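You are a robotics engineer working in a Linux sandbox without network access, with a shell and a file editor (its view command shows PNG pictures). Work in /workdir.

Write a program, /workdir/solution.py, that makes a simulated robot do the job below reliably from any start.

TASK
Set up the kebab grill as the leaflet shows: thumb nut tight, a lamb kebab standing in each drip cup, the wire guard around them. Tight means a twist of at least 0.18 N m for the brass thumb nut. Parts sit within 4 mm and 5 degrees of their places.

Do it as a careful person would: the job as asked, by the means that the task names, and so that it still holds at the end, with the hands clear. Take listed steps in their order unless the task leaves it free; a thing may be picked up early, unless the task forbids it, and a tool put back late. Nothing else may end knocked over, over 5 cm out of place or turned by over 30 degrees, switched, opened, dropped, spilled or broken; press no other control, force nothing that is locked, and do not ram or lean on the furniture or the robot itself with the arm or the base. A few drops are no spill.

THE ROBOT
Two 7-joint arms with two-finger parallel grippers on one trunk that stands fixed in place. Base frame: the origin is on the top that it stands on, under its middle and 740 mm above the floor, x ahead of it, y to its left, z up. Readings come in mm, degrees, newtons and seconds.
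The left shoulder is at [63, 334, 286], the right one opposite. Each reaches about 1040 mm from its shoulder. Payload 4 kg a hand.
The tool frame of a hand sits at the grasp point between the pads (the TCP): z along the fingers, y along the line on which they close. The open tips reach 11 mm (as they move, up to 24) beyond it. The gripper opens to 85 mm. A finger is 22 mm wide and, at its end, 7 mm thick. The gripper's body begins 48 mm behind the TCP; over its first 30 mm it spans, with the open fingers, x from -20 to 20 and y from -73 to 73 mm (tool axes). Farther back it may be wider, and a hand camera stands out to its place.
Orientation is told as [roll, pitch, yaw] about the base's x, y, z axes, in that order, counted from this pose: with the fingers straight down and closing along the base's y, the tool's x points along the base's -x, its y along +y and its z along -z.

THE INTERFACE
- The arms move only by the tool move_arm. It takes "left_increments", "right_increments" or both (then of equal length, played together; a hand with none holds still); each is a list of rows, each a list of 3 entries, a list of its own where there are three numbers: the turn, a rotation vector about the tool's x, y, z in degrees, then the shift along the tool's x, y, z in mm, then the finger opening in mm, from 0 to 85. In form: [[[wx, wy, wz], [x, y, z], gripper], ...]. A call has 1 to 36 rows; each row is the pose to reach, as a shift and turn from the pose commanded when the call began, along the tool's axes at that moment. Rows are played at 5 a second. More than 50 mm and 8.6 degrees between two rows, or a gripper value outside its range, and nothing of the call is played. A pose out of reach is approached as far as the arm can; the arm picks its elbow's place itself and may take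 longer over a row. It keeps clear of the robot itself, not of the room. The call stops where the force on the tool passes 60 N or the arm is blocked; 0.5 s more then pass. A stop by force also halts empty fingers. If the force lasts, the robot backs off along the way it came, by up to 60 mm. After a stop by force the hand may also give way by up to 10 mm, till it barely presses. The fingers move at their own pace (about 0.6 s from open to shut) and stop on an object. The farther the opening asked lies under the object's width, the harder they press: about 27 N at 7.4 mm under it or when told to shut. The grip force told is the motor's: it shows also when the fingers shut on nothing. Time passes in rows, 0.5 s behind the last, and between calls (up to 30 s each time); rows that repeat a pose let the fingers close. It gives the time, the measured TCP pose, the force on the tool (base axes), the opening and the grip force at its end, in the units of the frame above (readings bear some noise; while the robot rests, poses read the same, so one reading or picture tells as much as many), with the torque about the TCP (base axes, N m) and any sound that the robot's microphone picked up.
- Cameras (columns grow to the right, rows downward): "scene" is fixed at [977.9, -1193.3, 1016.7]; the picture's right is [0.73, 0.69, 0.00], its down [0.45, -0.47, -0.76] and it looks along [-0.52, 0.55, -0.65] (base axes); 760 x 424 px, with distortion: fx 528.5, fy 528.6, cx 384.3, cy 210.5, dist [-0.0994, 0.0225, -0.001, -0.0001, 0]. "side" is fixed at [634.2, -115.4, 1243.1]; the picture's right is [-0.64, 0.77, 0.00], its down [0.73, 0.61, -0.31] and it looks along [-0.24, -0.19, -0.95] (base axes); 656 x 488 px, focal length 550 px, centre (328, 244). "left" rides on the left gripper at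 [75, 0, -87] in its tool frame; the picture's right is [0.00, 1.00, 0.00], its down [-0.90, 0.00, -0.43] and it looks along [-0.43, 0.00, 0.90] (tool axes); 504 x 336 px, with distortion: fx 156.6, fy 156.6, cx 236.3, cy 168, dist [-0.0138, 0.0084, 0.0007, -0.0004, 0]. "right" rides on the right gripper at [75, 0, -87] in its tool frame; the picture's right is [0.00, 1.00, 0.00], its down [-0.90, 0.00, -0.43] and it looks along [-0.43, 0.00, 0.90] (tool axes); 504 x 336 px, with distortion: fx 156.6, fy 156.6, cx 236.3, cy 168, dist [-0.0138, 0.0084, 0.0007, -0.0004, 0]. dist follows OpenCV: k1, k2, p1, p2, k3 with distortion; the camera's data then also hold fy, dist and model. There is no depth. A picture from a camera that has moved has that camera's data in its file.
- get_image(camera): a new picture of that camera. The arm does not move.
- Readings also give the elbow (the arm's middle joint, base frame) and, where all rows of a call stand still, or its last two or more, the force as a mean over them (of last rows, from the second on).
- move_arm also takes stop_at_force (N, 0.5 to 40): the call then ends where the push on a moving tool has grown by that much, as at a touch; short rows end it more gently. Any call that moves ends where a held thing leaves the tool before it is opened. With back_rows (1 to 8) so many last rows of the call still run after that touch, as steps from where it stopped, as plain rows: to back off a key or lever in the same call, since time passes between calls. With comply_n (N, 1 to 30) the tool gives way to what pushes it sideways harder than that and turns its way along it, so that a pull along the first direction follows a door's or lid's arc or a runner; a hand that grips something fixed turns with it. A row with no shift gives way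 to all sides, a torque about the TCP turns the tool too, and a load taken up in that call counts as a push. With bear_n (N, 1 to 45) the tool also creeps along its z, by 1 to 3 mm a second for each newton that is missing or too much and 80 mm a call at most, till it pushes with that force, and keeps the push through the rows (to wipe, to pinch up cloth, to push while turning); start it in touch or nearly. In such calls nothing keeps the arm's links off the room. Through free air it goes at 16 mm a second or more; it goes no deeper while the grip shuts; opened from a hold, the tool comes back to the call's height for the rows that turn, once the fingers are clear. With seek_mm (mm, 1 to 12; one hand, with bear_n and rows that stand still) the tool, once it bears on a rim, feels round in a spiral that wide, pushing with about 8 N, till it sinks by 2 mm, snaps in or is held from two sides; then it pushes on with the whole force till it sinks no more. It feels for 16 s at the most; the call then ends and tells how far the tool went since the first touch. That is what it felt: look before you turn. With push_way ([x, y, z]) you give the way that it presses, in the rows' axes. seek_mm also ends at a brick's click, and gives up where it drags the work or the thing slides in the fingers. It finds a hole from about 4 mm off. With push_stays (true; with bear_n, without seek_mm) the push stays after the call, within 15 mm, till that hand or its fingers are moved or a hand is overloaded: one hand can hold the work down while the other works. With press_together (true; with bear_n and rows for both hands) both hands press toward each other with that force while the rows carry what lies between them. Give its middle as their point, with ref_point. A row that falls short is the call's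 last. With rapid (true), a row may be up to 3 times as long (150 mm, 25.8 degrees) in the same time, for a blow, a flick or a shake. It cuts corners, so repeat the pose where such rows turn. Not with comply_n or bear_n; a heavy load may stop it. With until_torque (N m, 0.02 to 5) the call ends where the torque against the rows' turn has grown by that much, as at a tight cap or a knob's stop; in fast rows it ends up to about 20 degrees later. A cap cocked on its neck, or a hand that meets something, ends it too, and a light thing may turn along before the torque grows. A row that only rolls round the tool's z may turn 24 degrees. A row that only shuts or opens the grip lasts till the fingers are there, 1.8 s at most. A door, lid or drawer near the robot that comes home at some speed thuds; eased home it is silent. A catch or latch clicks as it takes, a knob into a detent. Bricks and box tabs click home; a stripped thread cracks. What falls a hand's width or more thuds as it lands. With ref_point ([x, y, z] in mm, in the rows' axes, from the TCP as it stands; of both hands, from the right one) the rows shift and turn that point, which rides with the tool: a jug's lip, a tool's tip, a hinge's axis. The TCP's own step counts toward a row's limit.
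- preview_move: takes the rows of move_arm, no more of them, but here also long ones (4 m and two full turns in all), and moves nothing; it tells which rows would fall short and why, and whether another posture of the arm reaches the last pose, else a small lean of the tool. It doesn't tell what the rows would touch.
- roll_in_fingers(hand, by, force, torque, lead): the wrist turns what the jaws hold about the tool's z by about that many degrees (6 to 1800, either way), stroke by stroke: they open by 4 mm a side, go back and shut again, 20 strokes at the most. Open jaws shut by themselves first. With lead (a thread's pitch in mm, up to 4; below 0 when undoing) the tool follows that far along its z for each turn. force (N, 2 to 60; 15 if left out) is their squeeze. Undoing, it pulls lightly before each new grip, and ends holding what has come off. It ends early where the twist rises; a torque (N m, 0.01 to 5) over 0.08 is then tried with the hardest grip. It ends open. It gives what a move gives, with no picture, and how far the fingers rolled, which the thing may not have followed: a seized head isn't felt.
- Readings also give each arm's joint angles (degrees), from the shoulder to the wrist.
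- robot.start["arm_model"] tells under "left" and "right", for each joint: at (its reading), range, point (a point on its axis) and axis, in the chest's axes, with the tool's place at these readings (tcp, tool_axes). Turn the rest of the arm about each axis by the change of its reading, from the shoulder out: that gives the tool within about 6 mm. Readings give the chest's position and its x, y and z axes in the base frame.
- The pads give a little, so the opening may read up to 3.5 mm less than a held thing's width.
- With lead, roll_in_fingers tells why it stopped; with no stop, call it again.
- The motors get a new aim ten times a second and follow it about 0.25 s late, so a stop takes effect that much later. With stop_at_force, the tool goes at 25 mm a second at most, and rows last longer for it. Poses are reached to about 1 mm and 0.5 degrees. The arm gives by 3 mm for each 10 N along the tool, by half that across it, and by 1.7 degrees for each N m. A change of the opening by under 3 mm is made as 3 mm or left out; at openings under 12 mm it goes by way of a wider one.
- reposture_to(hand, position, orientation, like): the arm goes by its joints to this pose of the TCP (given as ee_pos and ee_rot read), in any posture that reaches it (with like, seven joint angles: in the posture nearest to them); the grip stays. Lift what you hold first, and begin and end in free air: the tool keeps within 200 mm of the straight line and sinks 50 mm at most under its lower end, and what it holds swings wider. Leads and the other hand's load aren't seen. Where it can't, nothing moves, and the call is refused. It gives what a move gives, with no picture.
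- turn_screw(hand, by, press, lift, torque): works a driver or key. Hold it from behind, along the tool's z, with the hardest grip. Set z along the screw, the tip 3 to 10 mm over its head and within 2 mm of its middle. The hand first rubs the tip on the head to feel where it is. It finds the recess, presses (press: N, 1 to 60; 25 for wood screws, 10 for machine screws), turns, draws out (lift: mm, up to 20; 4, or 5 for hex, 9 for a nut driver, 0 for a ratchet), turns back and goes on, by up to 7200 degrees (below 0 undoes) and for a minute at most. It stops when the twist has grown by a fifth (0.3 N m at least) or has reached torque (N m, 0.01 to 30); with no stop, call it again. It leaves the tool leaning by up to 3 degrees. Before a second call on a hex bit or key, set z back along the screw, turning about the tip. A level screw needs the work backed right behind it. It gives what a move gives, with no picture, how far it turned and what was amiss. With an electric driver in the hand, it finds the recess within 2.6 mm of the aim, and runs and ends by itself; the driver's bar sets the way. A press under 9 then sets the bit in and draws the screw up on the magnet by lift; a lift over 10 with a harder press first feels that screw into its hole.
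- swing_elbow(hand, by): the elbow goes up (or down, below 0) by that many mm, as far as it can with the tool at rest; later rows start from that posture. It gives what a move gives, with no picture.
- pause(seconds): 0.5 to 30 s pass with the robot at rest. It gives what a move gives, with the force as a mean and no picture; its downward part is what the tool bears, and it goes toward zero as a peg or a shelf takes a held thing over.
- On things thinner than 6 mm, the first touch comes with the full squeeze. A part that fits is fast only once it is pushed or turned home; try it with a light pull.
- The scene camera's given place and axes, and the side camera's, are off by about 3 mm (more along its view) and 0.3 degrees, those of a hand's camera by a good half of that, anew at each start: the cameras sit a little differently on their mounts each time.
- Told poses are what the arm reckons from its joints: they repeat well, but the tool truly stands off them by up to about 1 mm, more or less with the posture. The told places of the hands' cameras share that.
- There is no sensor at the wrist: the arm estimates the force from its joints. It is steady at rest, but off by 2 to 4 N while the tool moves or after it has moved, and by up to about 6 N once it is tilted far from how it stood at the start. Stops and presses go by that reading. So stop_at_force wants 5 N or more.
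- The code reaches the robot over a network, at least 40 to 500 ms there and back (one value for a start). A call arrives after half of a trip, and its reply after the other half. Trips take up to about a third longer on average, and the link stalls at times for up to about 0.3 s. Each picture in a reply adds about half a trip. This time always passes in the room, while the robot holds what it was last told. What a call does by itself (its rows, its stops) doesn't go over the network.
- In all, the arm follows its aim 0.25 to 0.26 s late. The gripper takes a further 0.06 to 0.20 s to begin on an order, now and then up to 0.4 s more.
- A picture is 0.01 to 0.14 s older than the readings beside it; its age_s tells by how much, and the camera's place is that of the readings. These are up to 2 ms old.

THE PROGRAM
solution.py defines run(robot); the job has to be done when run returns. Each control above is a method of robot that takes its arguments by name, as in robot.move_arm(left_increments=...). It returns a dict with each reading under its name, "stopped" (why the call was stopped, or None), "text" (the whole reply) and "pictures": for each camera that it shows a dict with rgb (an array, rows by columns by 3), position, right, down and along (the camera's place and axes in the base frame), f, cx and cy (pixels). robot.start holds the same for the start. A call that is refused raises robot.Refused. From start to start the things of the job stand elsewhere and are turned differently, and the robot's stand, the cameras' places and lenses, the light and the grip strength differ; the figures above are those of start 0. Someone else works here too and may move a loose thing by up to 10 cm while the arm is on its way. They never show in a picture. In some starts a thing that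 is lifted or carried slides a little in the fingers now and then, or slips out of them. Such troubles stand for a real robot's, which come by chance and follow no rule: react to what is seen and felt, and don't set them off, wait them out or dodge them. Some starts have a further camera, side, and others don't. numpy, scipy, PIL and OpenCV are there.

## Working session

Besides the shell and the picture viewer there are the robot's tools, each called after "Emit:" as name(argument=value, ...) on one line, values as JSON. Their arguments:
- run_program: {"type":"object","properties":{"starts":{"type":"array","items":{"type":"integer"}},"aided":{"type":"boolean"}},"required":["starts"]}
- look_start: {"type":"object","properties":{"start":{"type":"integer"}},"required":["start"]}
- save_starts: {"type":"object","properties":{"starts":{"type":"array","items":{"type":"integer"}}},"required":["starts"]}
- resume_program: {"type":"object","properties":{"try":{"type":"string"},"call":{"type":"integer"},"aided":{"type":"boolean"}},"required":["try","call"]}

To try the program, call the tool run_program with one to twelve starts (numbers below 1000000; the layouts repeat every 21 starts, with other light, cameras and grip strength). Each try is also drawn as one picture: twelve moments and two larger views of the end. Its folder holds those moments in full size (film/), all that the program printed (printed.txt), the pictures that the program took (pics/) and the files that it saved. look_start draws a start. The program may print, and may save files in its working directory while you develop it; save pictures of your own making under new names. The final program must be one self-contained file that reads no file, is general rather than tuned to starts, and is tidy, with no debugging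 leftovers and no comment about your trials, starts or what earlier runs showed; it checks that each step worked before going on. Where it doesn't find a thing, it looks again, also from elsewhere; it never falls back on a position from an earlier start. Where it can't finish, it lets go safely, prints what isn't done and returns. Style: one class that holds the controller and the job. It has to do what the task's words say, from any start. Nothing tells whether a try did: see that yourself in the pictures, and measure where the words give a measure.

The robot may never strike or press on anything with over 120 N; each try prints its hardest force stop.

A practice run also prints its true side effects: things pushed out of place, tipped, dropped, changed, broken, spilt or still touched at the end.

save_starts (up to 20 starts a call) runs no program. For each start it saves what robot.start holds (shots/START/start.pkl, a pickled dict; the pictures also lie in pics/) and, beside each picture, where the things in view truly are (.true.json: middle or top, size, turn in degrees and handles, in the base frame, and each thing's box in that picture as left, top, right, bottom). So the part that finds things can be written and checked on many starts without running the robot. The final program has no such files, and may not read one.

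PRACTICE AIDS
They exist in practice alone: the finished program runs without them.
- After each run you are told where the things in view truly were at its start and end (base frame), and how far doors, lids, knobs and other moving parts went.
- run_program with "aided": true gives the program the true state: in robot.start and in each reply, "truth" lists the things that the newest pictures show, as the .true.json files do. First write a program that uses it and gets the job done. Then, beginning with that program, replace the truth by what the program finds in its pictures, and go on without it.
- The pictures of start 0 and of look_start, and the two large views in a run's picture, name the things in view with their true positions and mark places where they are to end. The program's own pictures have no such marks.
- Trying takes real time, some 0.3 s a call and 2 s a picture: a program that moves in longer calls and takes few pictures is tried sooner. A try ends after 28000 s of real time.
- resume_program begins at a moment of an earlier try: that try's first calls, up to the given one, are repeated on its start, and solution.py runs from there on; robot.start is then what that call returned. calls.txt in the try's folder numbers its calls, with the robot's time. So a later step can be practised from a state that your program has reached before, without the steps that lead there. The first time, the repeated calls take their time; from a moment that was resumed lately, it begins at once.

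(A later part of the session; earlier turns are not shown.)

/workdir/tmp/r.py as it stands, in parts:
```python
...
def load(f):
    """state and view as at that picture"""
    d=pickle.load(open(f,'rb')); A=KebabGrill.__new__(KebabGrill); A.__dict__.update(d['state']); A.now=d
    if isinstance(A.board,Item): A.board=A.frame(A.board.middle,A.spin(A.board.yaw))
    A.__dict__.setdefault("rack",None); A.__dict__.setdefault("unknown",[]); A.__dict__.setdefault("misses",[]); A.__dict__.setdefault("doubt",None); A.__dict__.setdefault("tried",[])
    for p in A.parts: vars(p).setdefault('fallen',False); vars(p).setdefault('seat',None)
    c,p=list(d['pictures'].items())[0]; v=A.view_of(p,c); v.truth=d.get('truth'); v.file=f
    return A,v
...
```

Emit:
run_program(starts=[105,106,107,108,109,110,111,112,113,114,115,116], aided=true)

```text
start 105: the program ran to its end; ended at 1450 s after 654 calls; force stops 0; side effects: none; picture: runs/042_start105/film.png
truly, at the start (base frame, mm): orange grill base middle [245.0, -250.0, 102.0], turned 90.0 degrees; ceramic ring middle [215.0, -429.0, 19.0], turned 90.0 degrees; glass tube middle [215.0, -651.0, 75.0], turned 90.0 degrees; tube cap middle [141.0, -486.0, 7.0], turned -152.0 degrees; drip cup middle [381.0, -707.0, 18.0], turned 43.0 degrees; lamb kebab middle [383.0, -79.0, 100.0], turned 90.0 degrees; drip cup middle [418.0, -583.0, 27.0], turned -111.0 degrees; lamb kebab middle [323.0, -82.0, 100.0], turned 140.0 degrees; drip cup middle [375.0, -503.0, 27.0], turned 90.0 degrees; lamb kebab middle [263.0, -79.0, 100.0], turned -170.0 degrees; drip cup middle [455.0, -317.0, 17.0], turned -89.0 degrees; lamb kebab middle [207.0, -83.0, 100.0], turned -120.0 degrees; drip cup middle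 [298.0, -682.0, 27.0], turned -149.0 degrees; lamb kebab middle [357.0, -31.0, 100.0], turned -70.0 degrees; drip cup middle [131.0, -666.0, 17.0], turned -108.0 degrees; lamb kebab middle [297.0, -27.0, 100.0], turned -20.0 degrees
truly, at the end (base frame, mm): orange grill base middle [245.0, -250.0, 102.0], turned 90.0 degrees; ceramic ring middle [244.0, -250.0, 56.0], turned 165.0 degrees; glass tube middle [244.0, -249.0, 123.0], turned -70.0 degrees; tube cap middle [245.0, -250.0, 189.0], turned -32.0 degrees; drip cup middle [288.0, -304.0, 65.0], turned 130.0 degrees; lamb kebab middle [286.0, -199.0, 148.0], turned -111.0 degrees; drip cup middle [287.0, -197.0, 65.0], turned -40.0 degrees; lamb kebab middle [285.0, -304.0, 148.0], turned 110.0 degrees; drip cup middle [229.0, -184.0, 65.0], turned -175.0 degrees; lamb kebab middle [309.0, -249.0, 148.0], turned -168.0 degrees; drip cup middle [313.0, -250.0, 65.0], turned -19.0 degrees; lamb kebab middle [180.0, -281.0, 148.0], turned -130.0 degrees; drip cup middle [184.0, -221.0, 65.0], turned 70.0 degrees; lamb kebab middle [231.0, -188.0, 148.0], turned 53.0 degrees; drip cup middle [184.0, -280.0, 65.0], turned -132.0 degrees; lamb kebab middle [226.0, -320.0, 148.0], turned 170.0 degrees

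start 106: the program ran to its end; ended at 1202 s after 592 calls; force stops 0; side effects: none; picture: runs/042_start106/film.png
truly, at the start (base frame, mm): orange grill base middle [295.0, -300.0, 102.0], turned 90.0 degrees; ceramic ring middle [194.0, -484.0, 9.0], turned -20.0 degrees; glass tube middle [186.0, -611.0, 65.0], turned 93.0 degrees; tube cap middle [282.0, -503.0, 17.0], turned 93.0 degrees; drip cup middle [400.0, -792.0, 17.0], turned 35.0 degrees; lamb kebab middle [433.0, -129.0, 100.0], turned 90.0 degrees; drip cup middle [463.0, -644.0, 27.0], turned -145.0 degrees; lamb kebab middle [373.0, -132.0, 100.0], turned 140.0 degrees; drip cup middle [425.0, -553.0, 27.0], turned 90.0 degrees; lamb kebab middle [313.0, -129.0, 100.0], turned -170.0 degrees; drip cup middle [487.0, -486.0, 18.0], turned 163.0 degrees; lamb kebab middle [257.0, -133.0, 100.0], turned -120.0 degrees; drip cup middle [296.0, -703.0, 27.0], turned 84.0 degrees; lamb kebab middle [407.0, -81.0, 100.0], turned -70.0 degrees; drip cup middle [246.0, -794.0, 17.0], turned -96.0 degrees; lamb kebab middle [347.0, -77.0, 100.0], turned -20.0 degrees
truly, at the end (base frame, mm): orange grill base middle [295.0, -300.0, 102.0], turned 90.0 degrees; ceramic ring middle [294.0, -300.0, 56.0], turned -80.0 degrees; glass tube middle [293.0, -301.0, 123.0], turned 93.0 degrees; tube cap middle [294.0, -300.0, 189.0], turned -127.0 degrees; drip cup middle [233.0, -329.0, 65.0], turned 102.0 degrees; lamb kebab middle [336.0, -250.0, 148.0], turned 30.0 degrees; drip cup middle [233.0, -270.0, 65.0], turned -71.0 degrees; lamb kebab middle [333.0, -351.0, 148.0], turned 130.0 degrees; drip cup middle [281.0, -233.0, 65.0], turned -171.0 degrees; lamb kebab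 middle [359.0, -299.0, 148.0], turned -171.0 degrees; drip cup middle [363.0, -301.0, 65.0], turned -179.0 degrees; lamb kebab middle [229.0, -330.0, 148.0], turned -130.0 degrees; drip cup middle [337.0, -353.0, 65.0], turned 106.0 degrees; lamb kebab middle [280.0, -239.0, 148.0], turned -100.0 degrees; drip cup middle [280.0, -367.0, 65.0], turned -171.0 degrees; lamb kebab middle [281.0, -363.0, 148.0], turned 139.0 degrees

start 107: the program ran to its end; ended at 1272 s after 664 calls; force stops 0; side effects: kebab0 broken; kebab2 broken; kebab4 broken; picture: runs/042_start107/film.png
truly, at the start (base frame, mm): orange grill base middle [243.0, -292.0, 102.0], turned 89.0 degrees; ceramic ring middle [145.0, -490.0, 14.0], turned 110.0 degrees; glass tube middle [245.0, -841.0, 23.0], turned 180.0 degrees; tube cap middle [223.0, -524.0, 17.0], turned -95.0 degrees; drip cup middle [404.0, -757.0, 21.0], turned 179.0 degrees; lamb kebab middle [383.0, -129.0, 100.0], turned 90.0 degrees; drip cup middle [417.0, -627.0, 27.0], turned -69.0 degrees; lamb kebab middle [323.0, -132.0, 100.0], turned 140.0 degrees; drip cup middle [375.0, -553.0, 27.0], turned 90.0 degrees; lamb kebab middle [263.0, -129.0, 100.0], turned -170.0 degrees; drip cup middle [450.0, -313.0, 17.0], turned -48.0 degrees; lamb kebab middle [207.0, -133.0, 100.0], turned -120.0 degrees; drip cup middle [321.0, -639.0, 27.0], turned 62.0 degrees; lamb kebab middle [357.0, -81.0, 100.0], turned -70.0 degrees; drip cup middle [156.0, -613.0, 22.0], turned -175.0 degrees; lamb kebab middle [297.0, -77.0, 100.0], turned -20.0 degrees
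truly, at the end (base frame, mm): orange grill base middle [243.0, -292.0, 102.0], turned 89.0 degrees; ceramic ring middle [244.0, -292.0, 56.0], turned 69.0 degrees; glass tube middle [244.0, -293.0, 123.0], turned -133.0 degrees; tube cap middle [243.0, -292.0, 189.0], turned -87.0 degrees; drip cup middle [230.0, -225.0, 65.0], turned -110.0 degrees; lamb kebab middle [283.0, -237.0, 148.0], turned 109.0 degrees; drip cup middle [285.0, -345.0, 65.0], turned 49.0 degrees; lamb kebab middle [283.0, -342.0, 148.0], turned 109.0 degrees; drip cup middle [287.0, -240.0, 65.0], turned -171.0 degrees; lamb kebab middle [312.0, -296.0, 148.0], turned -100.0 degrees; drip cup middle [312.0, -292.0, 65.0], turned -131.0 degrees; lamb kebab middle [178.0, -318.0, 148.0], turned -140.0 degrees; drip cup middle [228.0, -359.0, 65.0], turned 151.0 degrees; lamb kebab middle [228.0, -231.0, 148.0], turned 60.0 degrees; drip cup middle [183.0, -261.0, 65.0], turned -70.0 degrees; lamb kebab middle [186.0, -267.0, 148.0], turned 0.0 degrees

start 108: the program ran to its end; ended at 1213 s after 625 calls; force stops 0; side effects: none; picture: runs/042_start108/film.png
truly, at the start (base frame, mm): orange grill base middle [195.0, 150.0, 102.0], turned 90.0 degrees; ceramic ring middle [165.0, -29.0, 19.0], turned 90.0 degrees; glass tube middle [204.0, -246.0, 75.0], turned -99.0 degrees; tube cap middle [165.0, -103.0, 17.0], turned 90.0 degrees; drip cup middle [273.0, -268.0, 27.0], turned 82.0 degrees; lamb kebab middle [333.0, 321.0, 100.0], turned 90.0 degrees; drip cup middle [222.0, -350.0, 17.0], turned 28.0 degrees; lamb kebab middle [273.0, 318.0, 100.0], turned 140.0 degrees; drip cup middle [325.0, -103.0, 27.0], turned 90.0 degrees; lamb kebab middle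 [213.0, 321.0, 100.0], turned -170.0 degrees; drip cup middle [403.0, -72.0, 17.0], turned 38.0 degrees; lamb kebab middle [157.0, 317.0, 100.0], turned -120.0 degrees; drip cup middle [85.0, -162.0, 17.0], turned 118.0 degrees; lamb kebab middle [307.0, 369.0, 100.0], turned -70.0 degrees; drip cup middle [245.0, -177.0, 27.0], turned 90.0 degrees; lamb kebab middle [247.0, 373.0, 100.0], turned -20.0 degrees
truly, at the end (base frame, mm): orange grill base middle [195.0, 150.0, 102.0], turned 90.0 degrees; ceramic ring middle [196.0, 150.0, 56.0], turned -140.0 degrees; glass tube middle [195.0, 149.0, 123.0], turned 51.0 degrees; tube cap middle [195.0, 150.0, 189.0], turned -78.0 degrees; drip cup middle [264.0, 150.0, 65.0], turned 3.0 degrees; lamb kebab middle [265.0, 146.0, 148.0], turned 51.0 degrees; drip cup middle [133.0, 179.0, 65.0], turned -170.0 degrees; lamb kebab middle [242.0, 100.0, 148.0], turned 6.0 degrees; drip cup middle [181.0, 84.0, 65.0], turned 41.0 degrees; lamb kebab middle [181.0, 84.0, 148.0], turned 110.0 degrees; drip cup middle [181.0, 217.0, 65.0], turned -26.0 degrees; lamb kebab middle [241.0, 203.0, 148.0], turned -109.0 degrees; drip cup middle [238.0, 97.0, 65.0], turned 61.0 degrees; lamb kebab middle [132.0, 179.0, 148.0], turned -100.0 degrees; drip cup middle [134.0, 120.0, 65.0], turned -10.0 degrees; lamb kebab middle [133.0, 124.0, 148.0], turned -139.0 degrees

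start 109: the program ran to its end; ended at 1183 s after 606 calls; force stops 0; side effects: none; picture: runs/042_start109/film.png
truly, at the start (base frame, mm): orange grill base middle [343.0, -292.0, 102.0], turned 94.0 degrees; ceramic ring middle [315.0, -479.0, 19.0], turned 90.0 degrees; glass tube middle [244.0, -732.0, 65.0], turned -50.0 degrees; tube cap middle [242.0, -498.0, 7.0], turned 178.0 degrees; drip cup middle [526.0, -753.0, 22.0], turned -82.0 degrees; lamb kebab middle [483.0, -129.0, 100.0], turned 90.0 degrees; drip cup middle [451.0, -764.0, 17.0], turned -137.0 degrees; lamb kebab middle [423.0, -132.0, 100.0], turned 140.0 degrees; drip cup middle [537.0, -564.0, 18.0], turned 19.0 degrees; lamb kebab middle [363.0, -129.0, 100.0], turned -170.0 degrees; drip cup middle [551.0, -452.0, 17.0], turned -176.0 degrees; lamb kebab middle [307.0, -133.0, 100.0], turned -120.0 degrees; drip cup middle [362.0, -729.0, 27.0], turned -120.0 degrees; lamb kebab middle [457.0, -81.0, 100.0], turned -70.0 degrees; drip cup middle [446.0, -649.0, 27.0], turned -11.0 degrees; lamb kebab middle [397.0, -77.0, 100.0], turned -20.0 degrees
truly, at the end (base frame, mm): orange grill base middle [343.0, -292.0, 102.0], turned 94.0 degrees; ceramic ring middle [344.0, -292.0, 56.0], turned 54.0 degrees; glass tube middle [344.0, -293.0, 123.0], turned 34.0 degrees; tube cap middle [344.0, -292.0, 189.0], turned -68.0 degrees; drip cup middle [323.0, -226.0, 65.0], turned -127.0 degrees; lamb kebab middle [395.0, -342.0, 148.0], turned 85.0 degrees; drip cup middle [390.0, -342.0, 65.0], turned -4.0 degrees; lamb kebab middle [378.0, -236.0, 148.0], turned -166.0 degrees; drip cup middle [412.0, -288.0, 65.0], turned 141.0 degrees; lamb kebab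 middle [413.0, -283.0, 148.0], turned 103.0 degrees; drip cup middle [382.0, -236.0, 65.0], turned -114.0 degrees; lamb kebab middle [281.0, -330.0, 148.0], turned -136.0 degrees; drip cup middle [279.0, -266.0, 65.0], turned -76.0 degrees; lamb kebab middle [321.0, -229.0, 148.0], turned -96.0 degrees; drip cup middle [284.0, -326.0, 65.0], turned 13.0 degrees; lamb kebab middle [276.0, -267.0, 148.0], turned -45.0 degrees

start 110: the program ran to its end; ended at 1194 s after 619 calls; force stops 0; side effects: none; picture: runs/042_start110/film.png
truly, at the start (base frame, mm): orange grill base middle [245.0, 0.0, 102.0], turned 90.0 degrees; ceramic ring middle [215.0, -179.0, 19.0], turned 90.0 degrees; glass tube middle [274.0, -487.0, 65.0], turned -142.0 degrees; tube cap middle [152.0, -268.0, 9.0], turned 178.0 degrees; drip cup middle [401.0, -390.0, 27.0], turned -177.0 degrees; lamb kebab middle [383.0, 171.0, 100.0], turned 90.0 degrees; drip cup middle [372.0, -493.0, 17.0], turned 128.0 degrees; lamb kebab middle [323.0, 168.0, 100.0], turned 140.0 degrees; drip cup middle [375.0, -253.0, 27.0], turned 90.0 degrees; lamb kebab middle [263.0, 171.0, 100.0], turned -170.0 degrees; drip cup middle [436.0, -151.0, 21.0], turned -103.0 degrees; lamb kebab middle [207.0, 167.0, 100.0], turned -120.0 degrees; drip cup middle [279.0, -397.0, 27.0], turned 94.0 degrees; lamb kebab middle [357.0, 219.0, 100.0], turned -70.0 degrees; drip cup middle [176.0, -341.0, 27.0], turned -175.0 degrees; lamb kebab middle [297.0, 223.0, 100.0], turned -20.0 degrees
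truly, at the end (base frame, mm): orange grill base middle [245.0, 0.0, 102.0], turned 90.0 degrees; ceramic ring middle [245.0, 0.0, 56.0], turned -61.0 degrees; glass tube middle [245.0, 0.0, 123.0], turned -162.0 degrees; tube cap middle [245.0, -1.0, 189.0], turned -172.0 degrees; drip cup middle [183.0, -30.0, 65.0], turned 3.0 degrees; lamb kebab middle [292.0, 55.0, 148.0], turned 101.0 degrees; drip cup middle [230.0, -68.0, 65.0], turned -170.0 degrees; lamb kebab middle [283.0, -53.0, 148.0], turned 161.0 degrees; drip cup middle [287.0, 53.0, 65.0], turned 42.0 degrees; lamb kebab middle [315.0, 3.0, 148.0], turned 62.0 degrees; drip cup middle [313.0, -1.0, 65.0], turned -120.0 degrees; lamb kebab middle [232.0, 62.0, 148.0], turned 170.0 degrees; drip cup middle [184.0, 28.0, 65.0], turned -88.0 degrees; lamb kebab middle [179.0, 26.0, 148.0], turned -10.0 degrees; drip cup middle [288.0, -53.0, 65.0], turned 146.0 degrees; lamb kebab middle [233.0, -63.0, 148.0], turned -159.0 degrees

start 111: the program ran to its end; ended at 1749 s after 794 calls; force stops 0; side effects: none; picture: runs/042_start111/film.png
truly, at the start (base frame, mm): orange grill base middle [244.0, -301.0, 102.0], turned 90.0 degrees; ceramic ring middle [215.0, -479.0, 19.0], turned 90.0 degrees; glass tube middle [66.0, -629.0, 22.0], turned -86.0 degrees; tube cap middle [145.0, -540.0, 7.0], turned -118.0 degrees; drip cup middle [300.0, -699.0, 27.0], turned 134.0 degrees; lamb kebab middle [383.0, -129.0, 100.0], turned 90.0 degrees; drip cup middle [216.0, -780.0, 17.0], turned 109.0 degrees; lamb kebab middle [323.0, -132.0, 100.0], turned 140.0 degrees; drip cup middle [375.0, -553.0, 27.0], turned 90.0 degrees; lamb kebab middle [263.0, -129.0, 100.0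], turned -170.0 degrees; drip cup middle [437.0, -491.0, 18.0], turned 178.0 degrees; lamb kebab middle [207.0, -133.0, 100.0], turned -120.0 degrees; drip cup middle [315.0, -781.0, 17.0], turned 132.0 degrees; lamb kebab middle [357.0, -81.0, 100.0], turned -70.0 degrees; drip cup middle [295.0, -627.0, 27.0], turned 90.0 degrees; lamb kebab middle [297.0, -77.0, 100.0], turned -20.0 degrees
truly, at the end (base frame, mm): orange grill base middle [244.0, -301.0, 102.0], turned 90.0 degrees; ceramic ring middle [244.0, -300.0, 56.0], turned 130.0 degrees; glass tube middle [244.0, -301.0, 123.0], turned 15.0 degrees; tube cap middle [244.0, -301.0, 189.0], turned -28.0 degrees; drip cup middle [182.0, -271.0, 65.0], turned 12.0 degrees; lamb kebab middle [285.0, -246.0, 148.0], turned 110.0 degrees; drip cup middle [229.0, -367.0, 65.0], turned 159.0 degrees; lamb kebab middle [287.0, -351.0, 148.0], turned 110.0 degrees; drip cup middle [287.0, -248.0, 65.0], turned 79.0 degrees; lamb kebab middle [314.0, -304.0, 148.0], turned -90.0 degrees; drip cup middle [230.0, -235.0, 65.0], turned -70.0 degrees; lamb kebab middle [178.0, -334.0, 148.0], turned -150.0 degrees; drip cup middle [183.0, -331.0, 65.0], turned -158.0 degrees; lamb kebab middle [231.0, -239.0, 148.0], turned 60.0 degrees; drip cup middle [287.0, -354.0, 65.0], turned 80.0 degrees; lamb kebab middle [181.0, -276.0, 148.0], turned 8.0 degrees

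start 112: the program ran to its end; ended at 1525 s after 666 calls; force stops 0; side effects: none; picture: runs/042_start112/film.png
truly, at the start (base frame, mm): orange grill base middle [295.0, -300.0, 102.0], turned 90.0 degrees; ceramic ring middle [265.0, -479.0, 19.0], turned 90.0 degrees; glass tube middle [244.0, -835.0, 22.0], turned -179.0 degrees; tube cap middle [267.0, -574.0, 17.0], turned -148.0 degrees; drip cup middle [434.0, -798.0, 17.0], turned -71.0 degrees; lamb kebab middle [433.0, -129.0, 100.0], turned 90.0 degrees; drip cup middle [425.0, -627.0, 27.0], turned 90.0 degrees; lamb kebab middle [373.0, -132.0, 100.0], turned 140.0 degrees; drip cup middle [450.0, -559.0, 27.0], turned 160.0 degrees; lamb kebab middle [313.0, -129.0, 100.0], turned -170.0 degrees; drip cup middle [484.0, -483.0, 21.0], turned -16.0 degrees; lamb kebab middle [257.0, -133.0, 100.0], turned -120.0 degrees; drip cup middle [415.0, -697.0, 27.0], turned -46.0 degrees; lamb kebab middle [407.0, -81.0, 100.0], turned -70.0 degrees; drip cup middle [194.0, -604.0, 17.0], turned 88.0 degrees; lamb kebab middle [347.0, -77.0, 100.0], turned -20.0 degrees
truly, at the end (base frame, mm): orange grill base middle [233.0, -300.0, 102.0], turned 90.0 degrees; ceramic ring middle [233.0, -299.0, 56.0], turned 40.0 degrees; glass tube middle [234.0, -299.0, 123.0], turned -45.0 degrees; tube cap middle [234.0, -299.0, 189.0], turned -140.0 degrees; drip cup middle [276.0, -353.0, 65.0], turned -129.0 degrees; lamb kebab middle [302.0, -299.0, 148.0], turned 90.0 degrees; drip cup middle [171.0, -270.0, 65.0], turned -71.0 degrees; lamb kebab middle [216.0, -233.0, 148.0], turned -30.0 degrees; drip cup middle [302.0, -300.0, 65.0], turned 110.0 degrees; lamb kebab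 middle [272.0, -353.0, 148.0], turned 161.0 degrees; drip cup middle [172.0, -330.0, 65.0], turned 78.0 degrees; lamb kebab middle [167.0, -333.0, 148.0], turned -150.0 degrees; drip cup middle [218.0, -233.0, 65.0], turned 162.0 degrees; lamb kebab middle [275.0, -242.0, 148.0], turned 71.0 degrees; drip cup middle [218.0, -366.0, 65.0], turned 38.0 degrees; lamb kebab middle [213.0, -364.0, 148.0], turned -179.0 degrees

start 113: the program ran to its end; ended at 1309 s after 647 calls; force stops 0; side effects: none; picture: runs/042_start113/film.png
truly, at the start (base frame, mm): orange grill base middle [245.0, -300.0, 102.0], turned 90.0 degrees; ceramic ring middle [142.0, -583.0, 9.0], turned -47.0 degrees; glass tube middle [232.0, -697.0, 75.0], turned -167.0 degrees; tube cap middle [151.0, -489.0, 9.0], turned -49.0 degrees; drip cup middle [408.0, -757.0, 18.0], turned -129.0 degrees; lamb kebab middle [384.0, -134.0, 100.0], turned 87.0 degrees; drip cup middle [228.0, -789.0, 17.0], turned -59.0 degrees; lamb kebab middle [324.0, -133.0, 100.0], turned 137.0 degrees; drip cup middle [434.0, -548.0, 22.0], turned 97.0 degrees; lamb kebab middle [264.0, -127.0, 100.0], turned -173.0 degrees; drip cup middle [442.0, -359.0, 17.0], turned 5.0 degrees; lamb kebab middle [208.0, -128.0, 100.0], turned -123.0 degrees; drip cup middle [311.0, -717.0, 27.0], turned 113.0 degrees; lamb kebab middle [361.0, -85.0, 100.0], turned -73.0 degrees; drip cup middle [152.0, -667.0, 18.0], turned 62.0 degrees; lamb kebab middle [302.0, -77.0, 100.0], turned -23.0 degrees
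truly, at the end (base frame, mm): orange grill base middle [245.0, -300.0, 102.0], turned 90.0 degrees; ceramic ring middle [245.0, -301.0, 56.0], turned -118.0 degrees; glass tube middle [245.0, -302.0, 123.0], turned -46.0 degrees; tube cap middle [245.0, -301.0, 189.0], turned -95.0 degrees; drip cup middle [184.0, -329.0, 65.0], turned 99.0 degrees; lamb kebab middle [315.0, -303.0, 148.0], turned 166.0 degrees; drip cup middle [288.0, -354.0, 65.0], turned -71.0 degrees; lamb kebab middle [230.0, -236.0, 148.0], turned 157.0 degrees; drip cup middle [230.0, -234.0, 65.0], turned -90.0 degrees; lamb kebab middle [293.0, -247.0, 148.0], turned -24.0 degrees; drip cup middle [313.0, -301.0, 65.0], turned 60.0 degrees; lamb kebab middle [179.0, -327.0, 148.0], turned -134.0 degrees; drip cup middle [184.0, -270.0, 65.0], turned -168.0 degrees; lamb kebab middle [285.0, -350.0, 148.0], turned 157.0 degrees; drip cup middle [230.0, -368.0, 65.0], turned 10.0 degrees; lamb kebab middle [183.0, -275.0, 148.0], turned 1.0 degrees

start 114: the program ran to its end; ended at 1364 s after 610 calls; force stops 0; side effects: none; picture: runs/042_start114/film.png
truly, at the start (base frame, mm): orange grill base middle [244.0, -309.0, 102.0], turned 88.0 degrees; ceramic ring middle [215.0, -479.0, 19.0], turned 90.0 degrees; glass tube middle [230.0, -661.0, 75.0], turned 178.0 degrees; tube cap middle [172.0, -555.0, 17.0], turned -111.0 degrees; drip cup middle [153.0, -741.0, 18.0], turned -149.0 degrees; lamb kebab middle [383.0, -129.0, 100.0], turned 90.0 degrees; drip cup middle [375.0, -627.0, 27.0], turned 90.0 degrees; lamb kebab middle [323.0, -132.0, 100.0], turned 140.0 degrees; drip cup middle [375.0, -553.0, 27.0], turned 90.0 degrees; lamb kebab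 middle [263.0, -129.0, 100.0], turned -170.0 degrees; drip cup middle [455.0, -422.0, 17.0], turned -71.0 degrees; lamb kebab middle [207.0, -133.0, 100.0], turned -120.0 degrees; drip cup middle [286.0, -769.0, 17.0], turned 53.0 degrees; lamb kebab middle [357.0, -81.0, 100.0], turned -70.0 degrees; drip cup middle [381.0, -755.0, 22.0], turned 180.0 degrees; lamb kebab middle [297.0, -77.0, 100.0], turned -20.0 degrees
truly, at the end (base frame, mm): orange grill base middle [245.0, -309.0, 102.0], turned 88.0 degrees; ceramic ring middle [244.0, -309.0, 56.0], turned 58.0 degrees; glass tube middle [243.0, -309.0, 123.0], turned -174.0 degrees; tube cap middle [244.0, -309.0, 189.0], turned -55.0 degrees; drip cup middle [285.0, -364.0, 65.0], turned 169.0 degrees; lamb kebab middle [291.0, -252.0, 148.0], turned 108.0 degrees; drip cup middle [184.0, -277.0, 65.0], turned 110.0 degrees; lamb kebab middle [289.0, -365.0, 148.0], turned 117.0 degrees; drip cup middle [312.0, -311.0, 65.0], turned -163.0 degrees; lamb kebab middle [313.0, -316.0, 148.0], turned -93.0 degrees; drip cup middle [290.0, -257.0, 65.0], turned -53.0 degrees; lamb kebab middle [177.0, -336.0, 148.0], turned -153.0 degrees; drip cup middle [182.0, -337.0, 65.0], turned 98.0 degrees; lamb kebab middle [233.0, -238.0, 148.0], turned 67.0 degrees; drip cup middle [231.0, -242.0, 65.0], turned 168.0 degrees; lamb kebab middle [229.0, -371.0, 148.0], turned -163.0 degrees

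start 115: the program ran to its end; ended at 1142 s after 599 calls; force stops 0; side effects: none; picture: runs/042_start115/film.png
truly, at the start (base frame, mm): orange grill base middle [345.0, -300.0, 102.0], turned 90.0 degrees; ceramic ring middle [249.0, -501.0, 14.0], turned -85.0 degrees; glass tube middle [480.0, -776.0, 65.0], turned -47.0 degrees; tube cap middle [320.0, -509.0, 17.0], turned 173.0 degrees; drip cup middle [392.0, -800.0, 17.0], turned 68.0 degrees; lamb kebab middle [483.0, -129.0, 100.0], turned 90.0 degrees; drip cup middle [394.0, -624.0, 27.0], turned 54.0 degrees; lamb kebab middle [423.0, -132.0, 100.0], turned 140.0 degrees; drip cup middle [475.0, -553.0, 27.0], turned 90.0 degrees; lamb kebab middle [363.0, -129.0, 100.0], turned -170.0 degrees; drip cup middle [552.0, -516.0, 17.0], turned -89.0 degrees; lamb kebab middle [307.0, -133.0, 100.0], turned -120.0 degrees; drip cup middle [314.0, -704.0, 27.0], turned 99.0 degrees; lamb kebab middle [457.0, -81.0, 100.0], turned -70.0 degrees; drip cup middle [318.0, -780.0, 17.0], turned 98.0 degrees; lamb kebab middle [397.0, -77.0, 100.0], turned -20.0 degrees
truly, at the end (base frame, mm): orange grill base middle [345.0, -300.0, 102.0], turned 90.0 degrees; ceramic ring middle [345.0, -301.0, 56.0], turned -135.0 degrees; glass tube middle [344.0, -301.0, 123.0], turned -27.0 degrees; tube cap middle [345.0, -300.0, 189.0], turned -67.0 degrees; drip cup middle [284.0, -329.0, 65.0], turned -29.0 degrees; lamb kebab middle [391.0, -247.0, 148.0], turned 20.0 degrees; drip cup middle [283.0, -270.0, 65.0], turned -97.0 degrees; lamb kebab middle [385.0, -352.0, 148.0], turned 120.0 degrees; drip cup middle [413.0, -299.0, 65.0], turned 171.0 degrees; lamb kebab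 middle [413.0, -304.0, 148.0], turned -91.0 degrees; drip cup middle [330.0, -234.0, 65.0], turned 103.0 degrees; lamb kebab middle [280.0, -331.0, 148.0], turned -130.0 degrees; drip cup middle [387.0, -353.0, 65.0], turned 169.0 degrees; lamb kebab middle [331.0, -237.0, 148.0], turned -111.0 degrees; drip cup middle [330.0, -366.0, 65.0], turned 137.0 degrees; lamb kebab middle [326.0, -367.0, 148.0], turned 140.0 degrees

start 116: the program ran to its end; ended at 1207 s after 635 calls; force stops 0; side effects: none; picture: runs/042_start116/film.png
truly, at the start (base frame, mm): orange grill base middle [245.0, 200.0, 102.0], turned 90.0 degrees; ceramic ring middle [144.0, 7.0, 9.0], turned 175.0 degrees; glass tube middle [283.0, -202.0, 75.0], turned -21.0 degrees; tube cap middle [220.0, -72.0, 17.0], turned -120.0 degrees; drip cup middle [437.0, -199.0, 18.0], turned -56.0 degrees; lamb kebab middle [383.0, 371.0, 100.0], turned 90.0 degrees; drip cup middle [396.0, -297.0, 17.0], turned -101.0 degrees; lamb kebab middle [323.0, 368.0, 100.0], turned 140.0 degrees; drip cup middle [434.0, -93.0, 22.0], turned -129.0 degrees; lamb kebab middle [263.0, 371.0, 100.0], turned -170.0 degrees; drip cup middle [434.0, 11.0, 22.0], turned 102.0 degrees; lamb kebab middle [207.0, 367.0, 100.0], turned -120.0 degrees; drip cup middle [226.0, -274.0, 17.0], turned -166.0 degrees; lamb kebab middle [357.0, 419.0, 100.0], turned -70.0 degrees; drip cup middle [145.0, -259.0, 17.0], turned -6.0 degrees; lamb kebab middle [297.0, 423.0, 100.0], turned -20.0 degrees
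truly, at the end (base frame, mm): orange grill base middle [245.0, 200.0, 102.0], turned 90.0 degrees; ceramic ring middle [245.0, 200.0, 56.0], turned 126.0 degrees; glass tube middle [246.0, 201.0, 123.0], turned 79.0 degrees; tube cap middle [246.0, 200.0, 189.0], turned -100.0 degrees; drip cup middle [289.0, 253.0, 65.0], turned -100.0 degrees; lamb kebab middle [312.0, 203.0, 148.0], turned 60.0 degrees; drip cup middle [184.0, 230.0, 65.0], turned 40.0 degrees; lamb kebab middle [226.0, 138.0, 148.0], turned 60.0 degrees; drip cup middle [288.0, 146.0, 65.0], turned -33.0 degrees; lamb kebab middle [286.0, 151.0, 148.0], turned 140.0 degrees; drip cup middle [229.0, 266.0, 65.0], turned -76.0 degrees; lamb kebab middle [178.0, 231.0, 148.0], turned 171.0 degrees; drip cup middle [183.0, 170.0, 65.0], turned 54.0 degrees; lamb kebab middle [291.0, 255.0, 148.0], turned -150.0 degrees; drip cup middle [230.0, 134.0, 65.0], turned -96.0 degrees; lamb kebab middle [182.0, 175.0, 148.0], turned 109.0 degrees
```

```bash
cd /workdir/runs; for d in 042_*; do echo "== $d $(cat $d/printed.txt)"; grep -E '!!|-- |RELAY|ODD|END' $d/log.txt | grep -v 'no way' | cut -c1-200; awk '/== choose guard/{p=1} p' $d/log.txt | grep -E 'hold|lower|seated' | cut -c1-130; done
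```

```text
== 042_start105 
[595|19] !! take raised RuntimeError('the fingers did not get hold of the cup')
[640|33] -- search [ 294.6 -503.2   27. ] 55 fallen ['cup[ 348.9 -426.7   11. ]/1'] missing []
[862|42] lower height 3.8 op 11.8 F [-1.7, -1.6, 0.0] stop stopped in row 11 (left han !! HIGH
[1392|92] -- search [ 245.9 -251.2    0. ] 132 fallen [] missing []
[1450|96] END ring:0 tube:0 cap:0 nut:0 cup:0 kebab:0 guard:0
[1411|95] hold 135 foot moved [3.2 0.  0.9] turned [-0.9 -0.5  0. ] 45  
[1418|95] hold 136 foot moved [-0.3 -1.4 -0.2] turned [ 0.5 -0.5  0. ] 39  
[1439|95] lower height 0.7 op 4.1 F [0.4, -0.9, -2.1] stop stopped in row 15 (left hand 
[1444|96] seated 137 guard[ 247.1 -251.6   40. ]/0 [ 0.6 -0.5  0. ] [51.] 
== 042_start106 
[1142|70] -- search [ 294.4 -301.3    0. ] 122 fallen [] missing []
[1202|74] END ring:0 tube:0 cap:0 nut:0 cup:0 kebab:0 guard:0
[1168|73] hold 125 foot moved [-3.1  2.7 -1.3] turned [-0.2 -0.6  0. ] 42  
[1173|74] hold 126 foot moved [ 0.4 -1.1 -1. ] turned [0.2 0.1 0. ] 41  
[1191|74] lower height 2.3 op 4.5 F [-0.3, -1.4, -1.5] stop stopped in row 13 (right ha 
[1196|74] seated 127 guard[ 293.3 -302.7   40. ]/0 [-0.9 -1.4  0. ] [53.] 
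== 042_start107 
[171|17] == choose tube[ 245.2 -904.    23.5]/89 RELAY tube[ 130. -510.    0.]/0 right score 11.0 lean 17>75 ODD w46
[205|17] -- set_down 32 tube[ 129.5 -510.1    1.1]/1
[305|19] lower height 3.1 op 27.9 F [-1.1, -0.2, 1.8] stop stopped in row 7 (right han !! HIGH
[754|31] lower height 7.0 op 12.4 F [-0.8, 1.1, 1.1] stop stopped in row 7 (right hand !! HIGH
[1210|76] -- search [ 244.1 -292.     0. ] 124 fallen [] missing []
[1272|79] END ring:0 tube:0 cap:0 nut:0 cup:0 kebab:0 guard:0
[1235|78] hold 127 foot moved [-1.9  2.2 -0. ] turned [ 0.2 -0.3 -0. ] 47  
[1243|78] hold 128 foot moved [ 0.2 -1.   0.6] turned [0.3 0.2 0. ] 44  
[1259|78] lower height 1.0 op 2.7 F [1.0, 0.3, -2.2] stop stopped in row 14 (right hand 
[1264|79] seated 129 guard[ 243.8 -292.    40. ]/0 [0.4 0.3 0. ] [46.] 
== 042_start108 
[1155|67] -- search [194.4 149.9   0. ] 122 fallen [] missing []
[1213|70] END ring:0 tube:0 cap:0 nut:0 cup:0 kebab:0 guard:0
[1182|68] hold 125 foot moved [-1.9  0.5  0.6] turned [ 0.5 -0.6  0. ] 48  
[1187|70] hold 126 foot moved [ 0.  -0.1 -0. ] turned [0.1 0.  0. ] 44  
[1203|70] lower height 0.9 op 2.9 F [-1.1, 0.8, -2.7] stop stopped in row 15 (left hand 
[1208|70] seated 127 guard[196.2 150.9  40. ]/0 [0.4 0.9 0. ] [46.] 
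== 042_start109 
[1117|65] -- search [ 343.7 -290.9    0. ] 122 fallen [] missing []
[1183|68] END ring:0 tube:0 cap:0 nut:0 cup:0 kebab:0 guard:0
[1147|67] hold 125 foot moved [-1.3 -2.1  2.3] turned [ 1.7 -0.3 -0. ] 43  
[1155|67] hold 126 foot moved [0.5 0.  1.1] turned [0.1 0.3 0. ] 44  
[1174|68] lower height 0.4 op 3.3 F [0.4, -1.3, -1.2] stop stopped in row 14 (right han 
[1178|68] seated 127 guard[ 343.1 -291.5   40. ]/0 [ 0.7 -0.   0. ] [47.] 
== 042_start110 
[268|18] lower height 20.8 op 47.5 F [-0.1, -0.7, 1.0] stop stopped in row 8 (left hand !! HIGH
[1144|72] -- search [246.3  -1.    0. ] 126 fallen [] missing []
[1194|75] END ring:0 tube:0 cap:0 nut:0 cup:0 kebab:0 guard:0
[1164|74] hold 129 foot moved [-1.5  2.3  0.7] turned [ 0.3 -0.4  0. ] 47  
[1170|74] hold 130 foot moved [ 0.5 -1.3  3.1] turned [0.4 0.3 0. ] 45  
[1186|74] lower height -0.2 op 2.6 F [-1.7, -1.7, -4.3] stop stopped in row 15 (left han 
[1190|75] seated 131 guard[247.2   0.3  40. ]/0 [1.4 0.2 0. ] [52.] 
== 042_start111 
[206|16] == choose tube[   1.5 -634.1   22.9]/91 RELAY tube[ 106.3 -620.     0. ]/0 right score 11.6 lean 20>75 ODD w46
[246|17] -- set_down 32 tube[ 106.4 -620.5    0.1]/0
[271|17] !! follow raised RuntimeError('the right hand was stopped on its way (stopped in row 8 (right hand): the held thing left the tool; the commanded pose is now the measured one)')
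[275|17] -- unload 34 tube[ 243.2 -300.5   58.1]/0
[288|19] -- search [ 243.3 -300.2  123.1] 38 fallen [] missing []
[288|21] == choose tube[ 284.9 -422.2   21. ]/89 RELAY tube[ 106.3 -820.    -0. ]/0 right score 8.9 lean 51>37 ODD w46
[330|21] -- set_down 40 tube[ 105.6 -819.8    0. ]/0
[805|26] !! take raised RuntimeError('the fingers did not get hold of the cup')
[845|38] -- search [ 299.5 -699.    27. ] 68 fallen ['cup[ 383.6 -674.8   10.7]/2'] missing []
[1077|44] !! take raised RuntimeError('the cup slipped out')
[1080|44] -- unload 86 cup[ 436.8 -490.7   11.9]/0
[1142|59] -- search [ 436.8 -490.7   28.9] 96 fallen ['cup[ 447.8 -494.8    0.9]/1'] missing []
[1678|109] -- search [ 244.9 -300.5    0. ] 153 fallen [] missing []
[1748|112] END ring:0 tube:0 cap:0 nut:0 cup:0 kebab:0 guard:0
[1706|110] hold 156 foot moved [-0.9 -3.7 -2.9] turned [ 1.   0.9 -0. ] 43  
[1716|111] hold 157 foot moved [-1.4 -0.7  0.7] turned [ 0.4 -0.2 -0. ] 45  
[1735|111] lower height 4.4 op 4.0 F [0.7, -0.4, -0.7] stop stopped in row 11 (right han 
[1741|112] seated 158 guard[ 242.8 -299.4   40. ]/0 [0.  0.5 0. ] [49.] 
== 042_start112 
[20|2] track 2 [ 232.2 -299.2    0. ] -0.1 went 62.0 !! MOVED
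[206|18] == choose tube[ 244.4 -897.8   21.3]/89 RELAY tube[ 190. -770.    0.]/0 right score 11.9 lean 17>75 ODD w46
[244|18] -- set_down 33 tube[ 189.8 -770.7    0.3]/0
[1450|75] -- search [ 233.7 -299.3    0. ] 129 fallen [] missing []
[1525|80] END ring:0 tube:0 cap:0 nut:0 cup:0 kebab:0 guard:0
[1485|79] hold 132 foot moved [-2.2  3.2 -0.1] turned [ 0.3 -0.4 -0. ] 46  
[1494|80] hold 133 foot moved [ 0.6 -2.2  1.4] turned [0.5 0.3 0. ] 45  
[1512|80] lower height 0.3 op 3.2 F [2.7, 0.0, -2.1] stop stopped in row 14 (right hand 
[1517|80] seated 134 guard[ 232.3 -298.8   40. ]/0 [0.1 1.4 0. ] [46.] 
== 042_start113 
[556|19] lower height 5.2 op 12.4 F [-1.3, -0.4, 2.4] stop stopped in row 9 (right han !! HIGH
[621|20] lower height 5.4 op 12.4 F [-0.6, 0.4, 0.9] stop stopped in row 10 (right han !! HIGH
[833|26] lower height 3.8 op 13.7 F [2.8, -3.0, -0.3] stop stopped in row 9 (right han !! HIGH
[1258|71] -- search [ 246.1 -300.3    0. ] 122 fallen [] missing []
[1308|73] END ring:0 tube:0 cap:0 nut:0 cup:0 kebab:0 guard:0
[1274|72] hold 125 foot moved [-0.8 -5.  -0.5] turned [1.6 0.2 0. ] 47  
[1281|73] hold 126 foot moved [ 0.4 -1.3 -0.1] turned [0.3 0.5 0. ] 45  
[1299|73] lower height 3.8 op 4.3 F [0.0, -0.7, -2.5] stop stopped in row 12 (right han 
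[1303|73] seated 127 guard[ 244.3 -300.6   40. ]/0 [-0.3 -0.   0. ] [50.] 
== 042_start114 
[664|21] lower height 4.2 op 14.1 F [-2.0, -0.1, 0.7] stop stopped in row 9 (right han !! HIGH
[1308|71] -- search [ 244.6 -308.8    0. ] 122 fallen [] missing []
[1364|75] END ring:0 tube:0 cap:0 nut:0 cup:0 kebab:0 guard:0
[1328|74] hold 125 foot moved [-0.9 -2.4  0.9] turned [-0.2 -0.9 -0. ] 43  
[1334|75] hold 126 foot moved [-1.3  3.2  2.6] turned [-1.1 -0.3 -0. ] 41  
[1352|75] lower height 2.4 op 3.2 F [-1.4, -1.3, -2.4] stop stopped in row 14 (right ha 
[1357|75] seated 127 guard[ 245.8 -308.8   40. ]/0 [2.  0.4 0. ] [46.] 
== 042_start115 
[1074|67] -- search [ 345.4 -299.5    0. ] 122 fallen [] missing []
[1142|72] END ring:0 tube:0 cap:0 nut:0 cup:0 kebab:0 guard:0
[1105|71] hold 125 foot moved [-0.6 -0.4  1. ] turned [ 1.  -0.7 -0. ] 46  
[1113|72] hold 126 foot moved [ 0.9 -4.6  8.7] turned [0.4 0.9 0. ] 51  
[1114|72] hold 127 foot moved [ 1.   0.5 -0.1] turned [-0.1  0.3  0. ] 50  
[1132|72] lower height 4.5 op 3.1 F [0.1, -0.6, -1.0] stop stopped in row 11 (right han 
[1136|72] seated 128 guard[ 344.1 -299.4   40. ]/0 [-0.6  0.5  0. ] [49.] 
== 042_start116 
[1149|64] -- search [245.7 199.4   0. ] 124 fallen [] missing []
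[1207|67] END ring:0 tube:0 cap:0 nut:0 cup:0 kebab:0 guard:0
[1174|66] hold 127 foot moved [-1.   0.8  0.3] turned [ 0.3 -0.5 -0. ] 49  
[1179|66] hold 128 foot moved [-0.3 -0.2 -0.3] turned [ 0.1 -0.   0. ] 43  
[1196|66] lower height 1.2 op 2.9 F [1.3, -0.9, -3.1] stop stopped in row 14 (left hand 
[1201|67] seated 129 guard[246.6 202.2  40. ]/0 [1.3 2.2 0. ] [49.] 
```

```bash
cd /workdir/tmp; cat > t19.py <<'E'
from r import *
for d in sorted(glob.glob('/workdir/runs/04[02]_*')+glob.glob('/workdir/runs/039_*')):
    o=[]
    for f in sorted(glob.glob(d+'/*_lift_kebab.pkl')):
        D=pickle.load(open(f,'rb')); c=list(D['pictures'])[0]
        o.append(f"{c[0]}{D[c+'_grasp_force']:.0f}/{D[c+'_opening']:.1f}")
    g=''
    for f in sorted(glob.glob(d+'/*_sight_[cn][au][pt].pkl'))[:3]:
        D=pickle.load(open(f,'rb')); c=list(D['pictures'])[0]; g+=f" {c[0]}{D[c+'_grasp_force']:.0f}"
    print(d[14:],g,'|',' '.join(o))
E
python t19.py
```

```text
039_start21  r35 r35 r34 | r19/13.3 l20/13.3 r19/13.3 l20/13.3 r20/13.3 l20/12.9 r20/13.3
039_start26  l26 r26 r26 | l15/13.2 l16/13.2 l15/13.2 l15/13.2 l15/13.2 l15/13.2 l15/13.2
039_start31  r29 r29 r28 | r29/12.8 r29/12.8 r29/12.8 l29/12.8 r28/12.5 r29/12.8 r28/12.8
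039_start32  l41 l40 r41 | l24/12.8 l24/12.8 l24/12.8 l22/13.2 l24/12.8 l24/12.8 l23/13.2
039_start34  r28 r29 r28 | r20/13.2 r18/13.2 r17/12.9 l18/13.2
039_start35  r26 r26 r26 | r17/13.1 l15/13.1 r16/13.1 l15/13.1 r15/13.1 r16/13.1 r15/13.1
039_start36  r44 r43 r44 | r25/13.3 r27/12.9 r26/13.3 r23/13.3 r25/12.9 r23/13.3 r26/12.9
039_start37  l34 l34 l33 | l20/13.2 l19/13.2 l18/13.2 l19/13.2 l18/13.2 l18/13.2 l19/13.2
039_start38  r25 r26 r26 | r26/12.8 r26/13.3 r19/13.3 r25/12.8 r26/12.8 r18/13.3 r19/13.3
039_start39  r42 r43 r43 | l24/12.8 r24/13.2 l23/12.8 r24/12.8 l24/12.8 r25/13.2 l24/12.8
039_start40  r32 r32 r31 | r32/12.9 l31/12.9 r20/12.3 l32/12.9 r32/12.9 l32/12.9 r20/12.0
039_start9  r41 r42 r42 | r23/12.9 r24/12.9 r24/13.3 l23/13.3
040_start24  l39 l40 r40 | l23/13.1 l23/12.8 l22/12.8 l24/13.1 l20/12.1 l22/13.1 l24/12.8 l23/12.8
040_start29  r39 r40 r39 | r27/12.8 l7/25.3 l28/12.8 r28/12.8 r26/12.8 l27/13.1 r24/12.5 r27/12.8 r26/12.8
040_start43  r28 r27 r27 | l11/25.1 l15/13.3 r15/13.3 r16/13.3 r15/13.3 r16/13.3 r16/13.3 r16/13.3
040_start44  r33 r33 r33 | r33/12.8 l32/12.8 r29/12.8 l20/12.5 r11/23.2 l23/12.5 r33/12.8 l20/12.5 r21/12.5
040_start46  r34 r35 r35 | r21/13.2 r22/13.2 r21/13.2 r21/13.2 l21/12.8 r21/13.2 r20/13.2 r20/13.2
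040_start47  l30 r31 r31 | l31/12.5 l31/12.5 l31/12.8 l31/12.8 l31/12.8 l31/12.8 l31/12.8
040_start48  r42 r43 r43 | r32/12.7 l30/12.7 r7/25.7 l31/12.7 r26/12.7 l30/12.7 r26/12.7 l25/12.5 r26/12.5
040_start49  r38 r38 r38 | r22/12.8 r22/13.3 r23/13.3 r22/13.3 r22/13.3 l20/13.3 r21/12.8 r22/13.3
040_start51  r44 r45 r45 | r25/12.9 r27/12.9 r27/13.2 r24/12.9 l25/12.9 r24/13.2 r27/12.9 r26/12.9 r15/23.7 l26/12.9
040_start54  l34 l34 l34 | l20/13.2 l20/13.2 l19/13.2 l19/13.2 l14/24.8 l18/13.2 l19/13.2 l20/13.2 l20/12.8
040_start55  r30 r30 r30 | r21/13.3 r22/13.3 r22/13.3 r22/13.3 l20/13.3 r22/12.7 r22/13.3 r21/12.7
040_start60  r24 r25 r25 | l14/12.7 r14/13.3 l13/13.3 r14/13.3 l15/13.3 r14/13.3 r14/13.3 r8/24.4 r14/13.3 r15/13.3
042_start105  r30 r30 r30 | r18/13.3 l18/13.3 r18/13.3 l18/13.3 r18/13.3 l18/13.3 r18/13.3
042_start106  r33 r33 r34 | r18/13.3 r19/13.3 r19/13.3 r19/13.3 r19/13.3 r19/13.3 r19/12.9
042_start107  r43 r42 r43 | r26/12.0 l26/12.0 r24/12.0 l23/11.1 r27/12.4 l25/11.1 r25/11.5
042_start108  l40 l41 r40 | l23/12.7 l24/13.3 l24/13.3 l24/12.7 l23/13.3 l25/12.7 l24/13.3
042_start109  r26 r26 r25 | r22/13.2 r18/13.2 r18/13.2 r18/13.2 r17/13.2 r18/13.2 r18/13.2
042_start110  l43 r44 r44 | l25/12.9 l24/12.5 l25/12.9 l25/12.9 l25/12.9 l25/12.9 l26/12.9
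042_start111  r42 r42 r42 | r23/13.3 l23/13.3 r24/13.0 l25/13.3 r25/13.3 l25/13.0 r24/13.0
042_start112  r40 r41 r41 | r22/12.5 l22/12.8 r22/12.8 l23/12.8 r23/12.8 l22/12.8 r23/12.8
042_start113  r29 r29 r28 | r15/13.2 l15/13.2 r17/13.2 l16/13.2 r16/13.2 l16/13.2 r16/13.2
042_start114  r28 r27 r28 | r16/13.1 r15/13.1 r16/13.1 l15/13.1 r16/13.1 r16/13.1 r17/13.1
042_start115  r31 r30 r31 | r17/13.2 r16/13.2 r16/13.2 r16/13.2 r16/13.2 r17/13.2 r17/13.2
042_start116  l38 l39 r38 | l27/12.8 l30/12.8 l27/12.8 l24/12.8 l28/12.8 l22/12.5 l28/12.8
```

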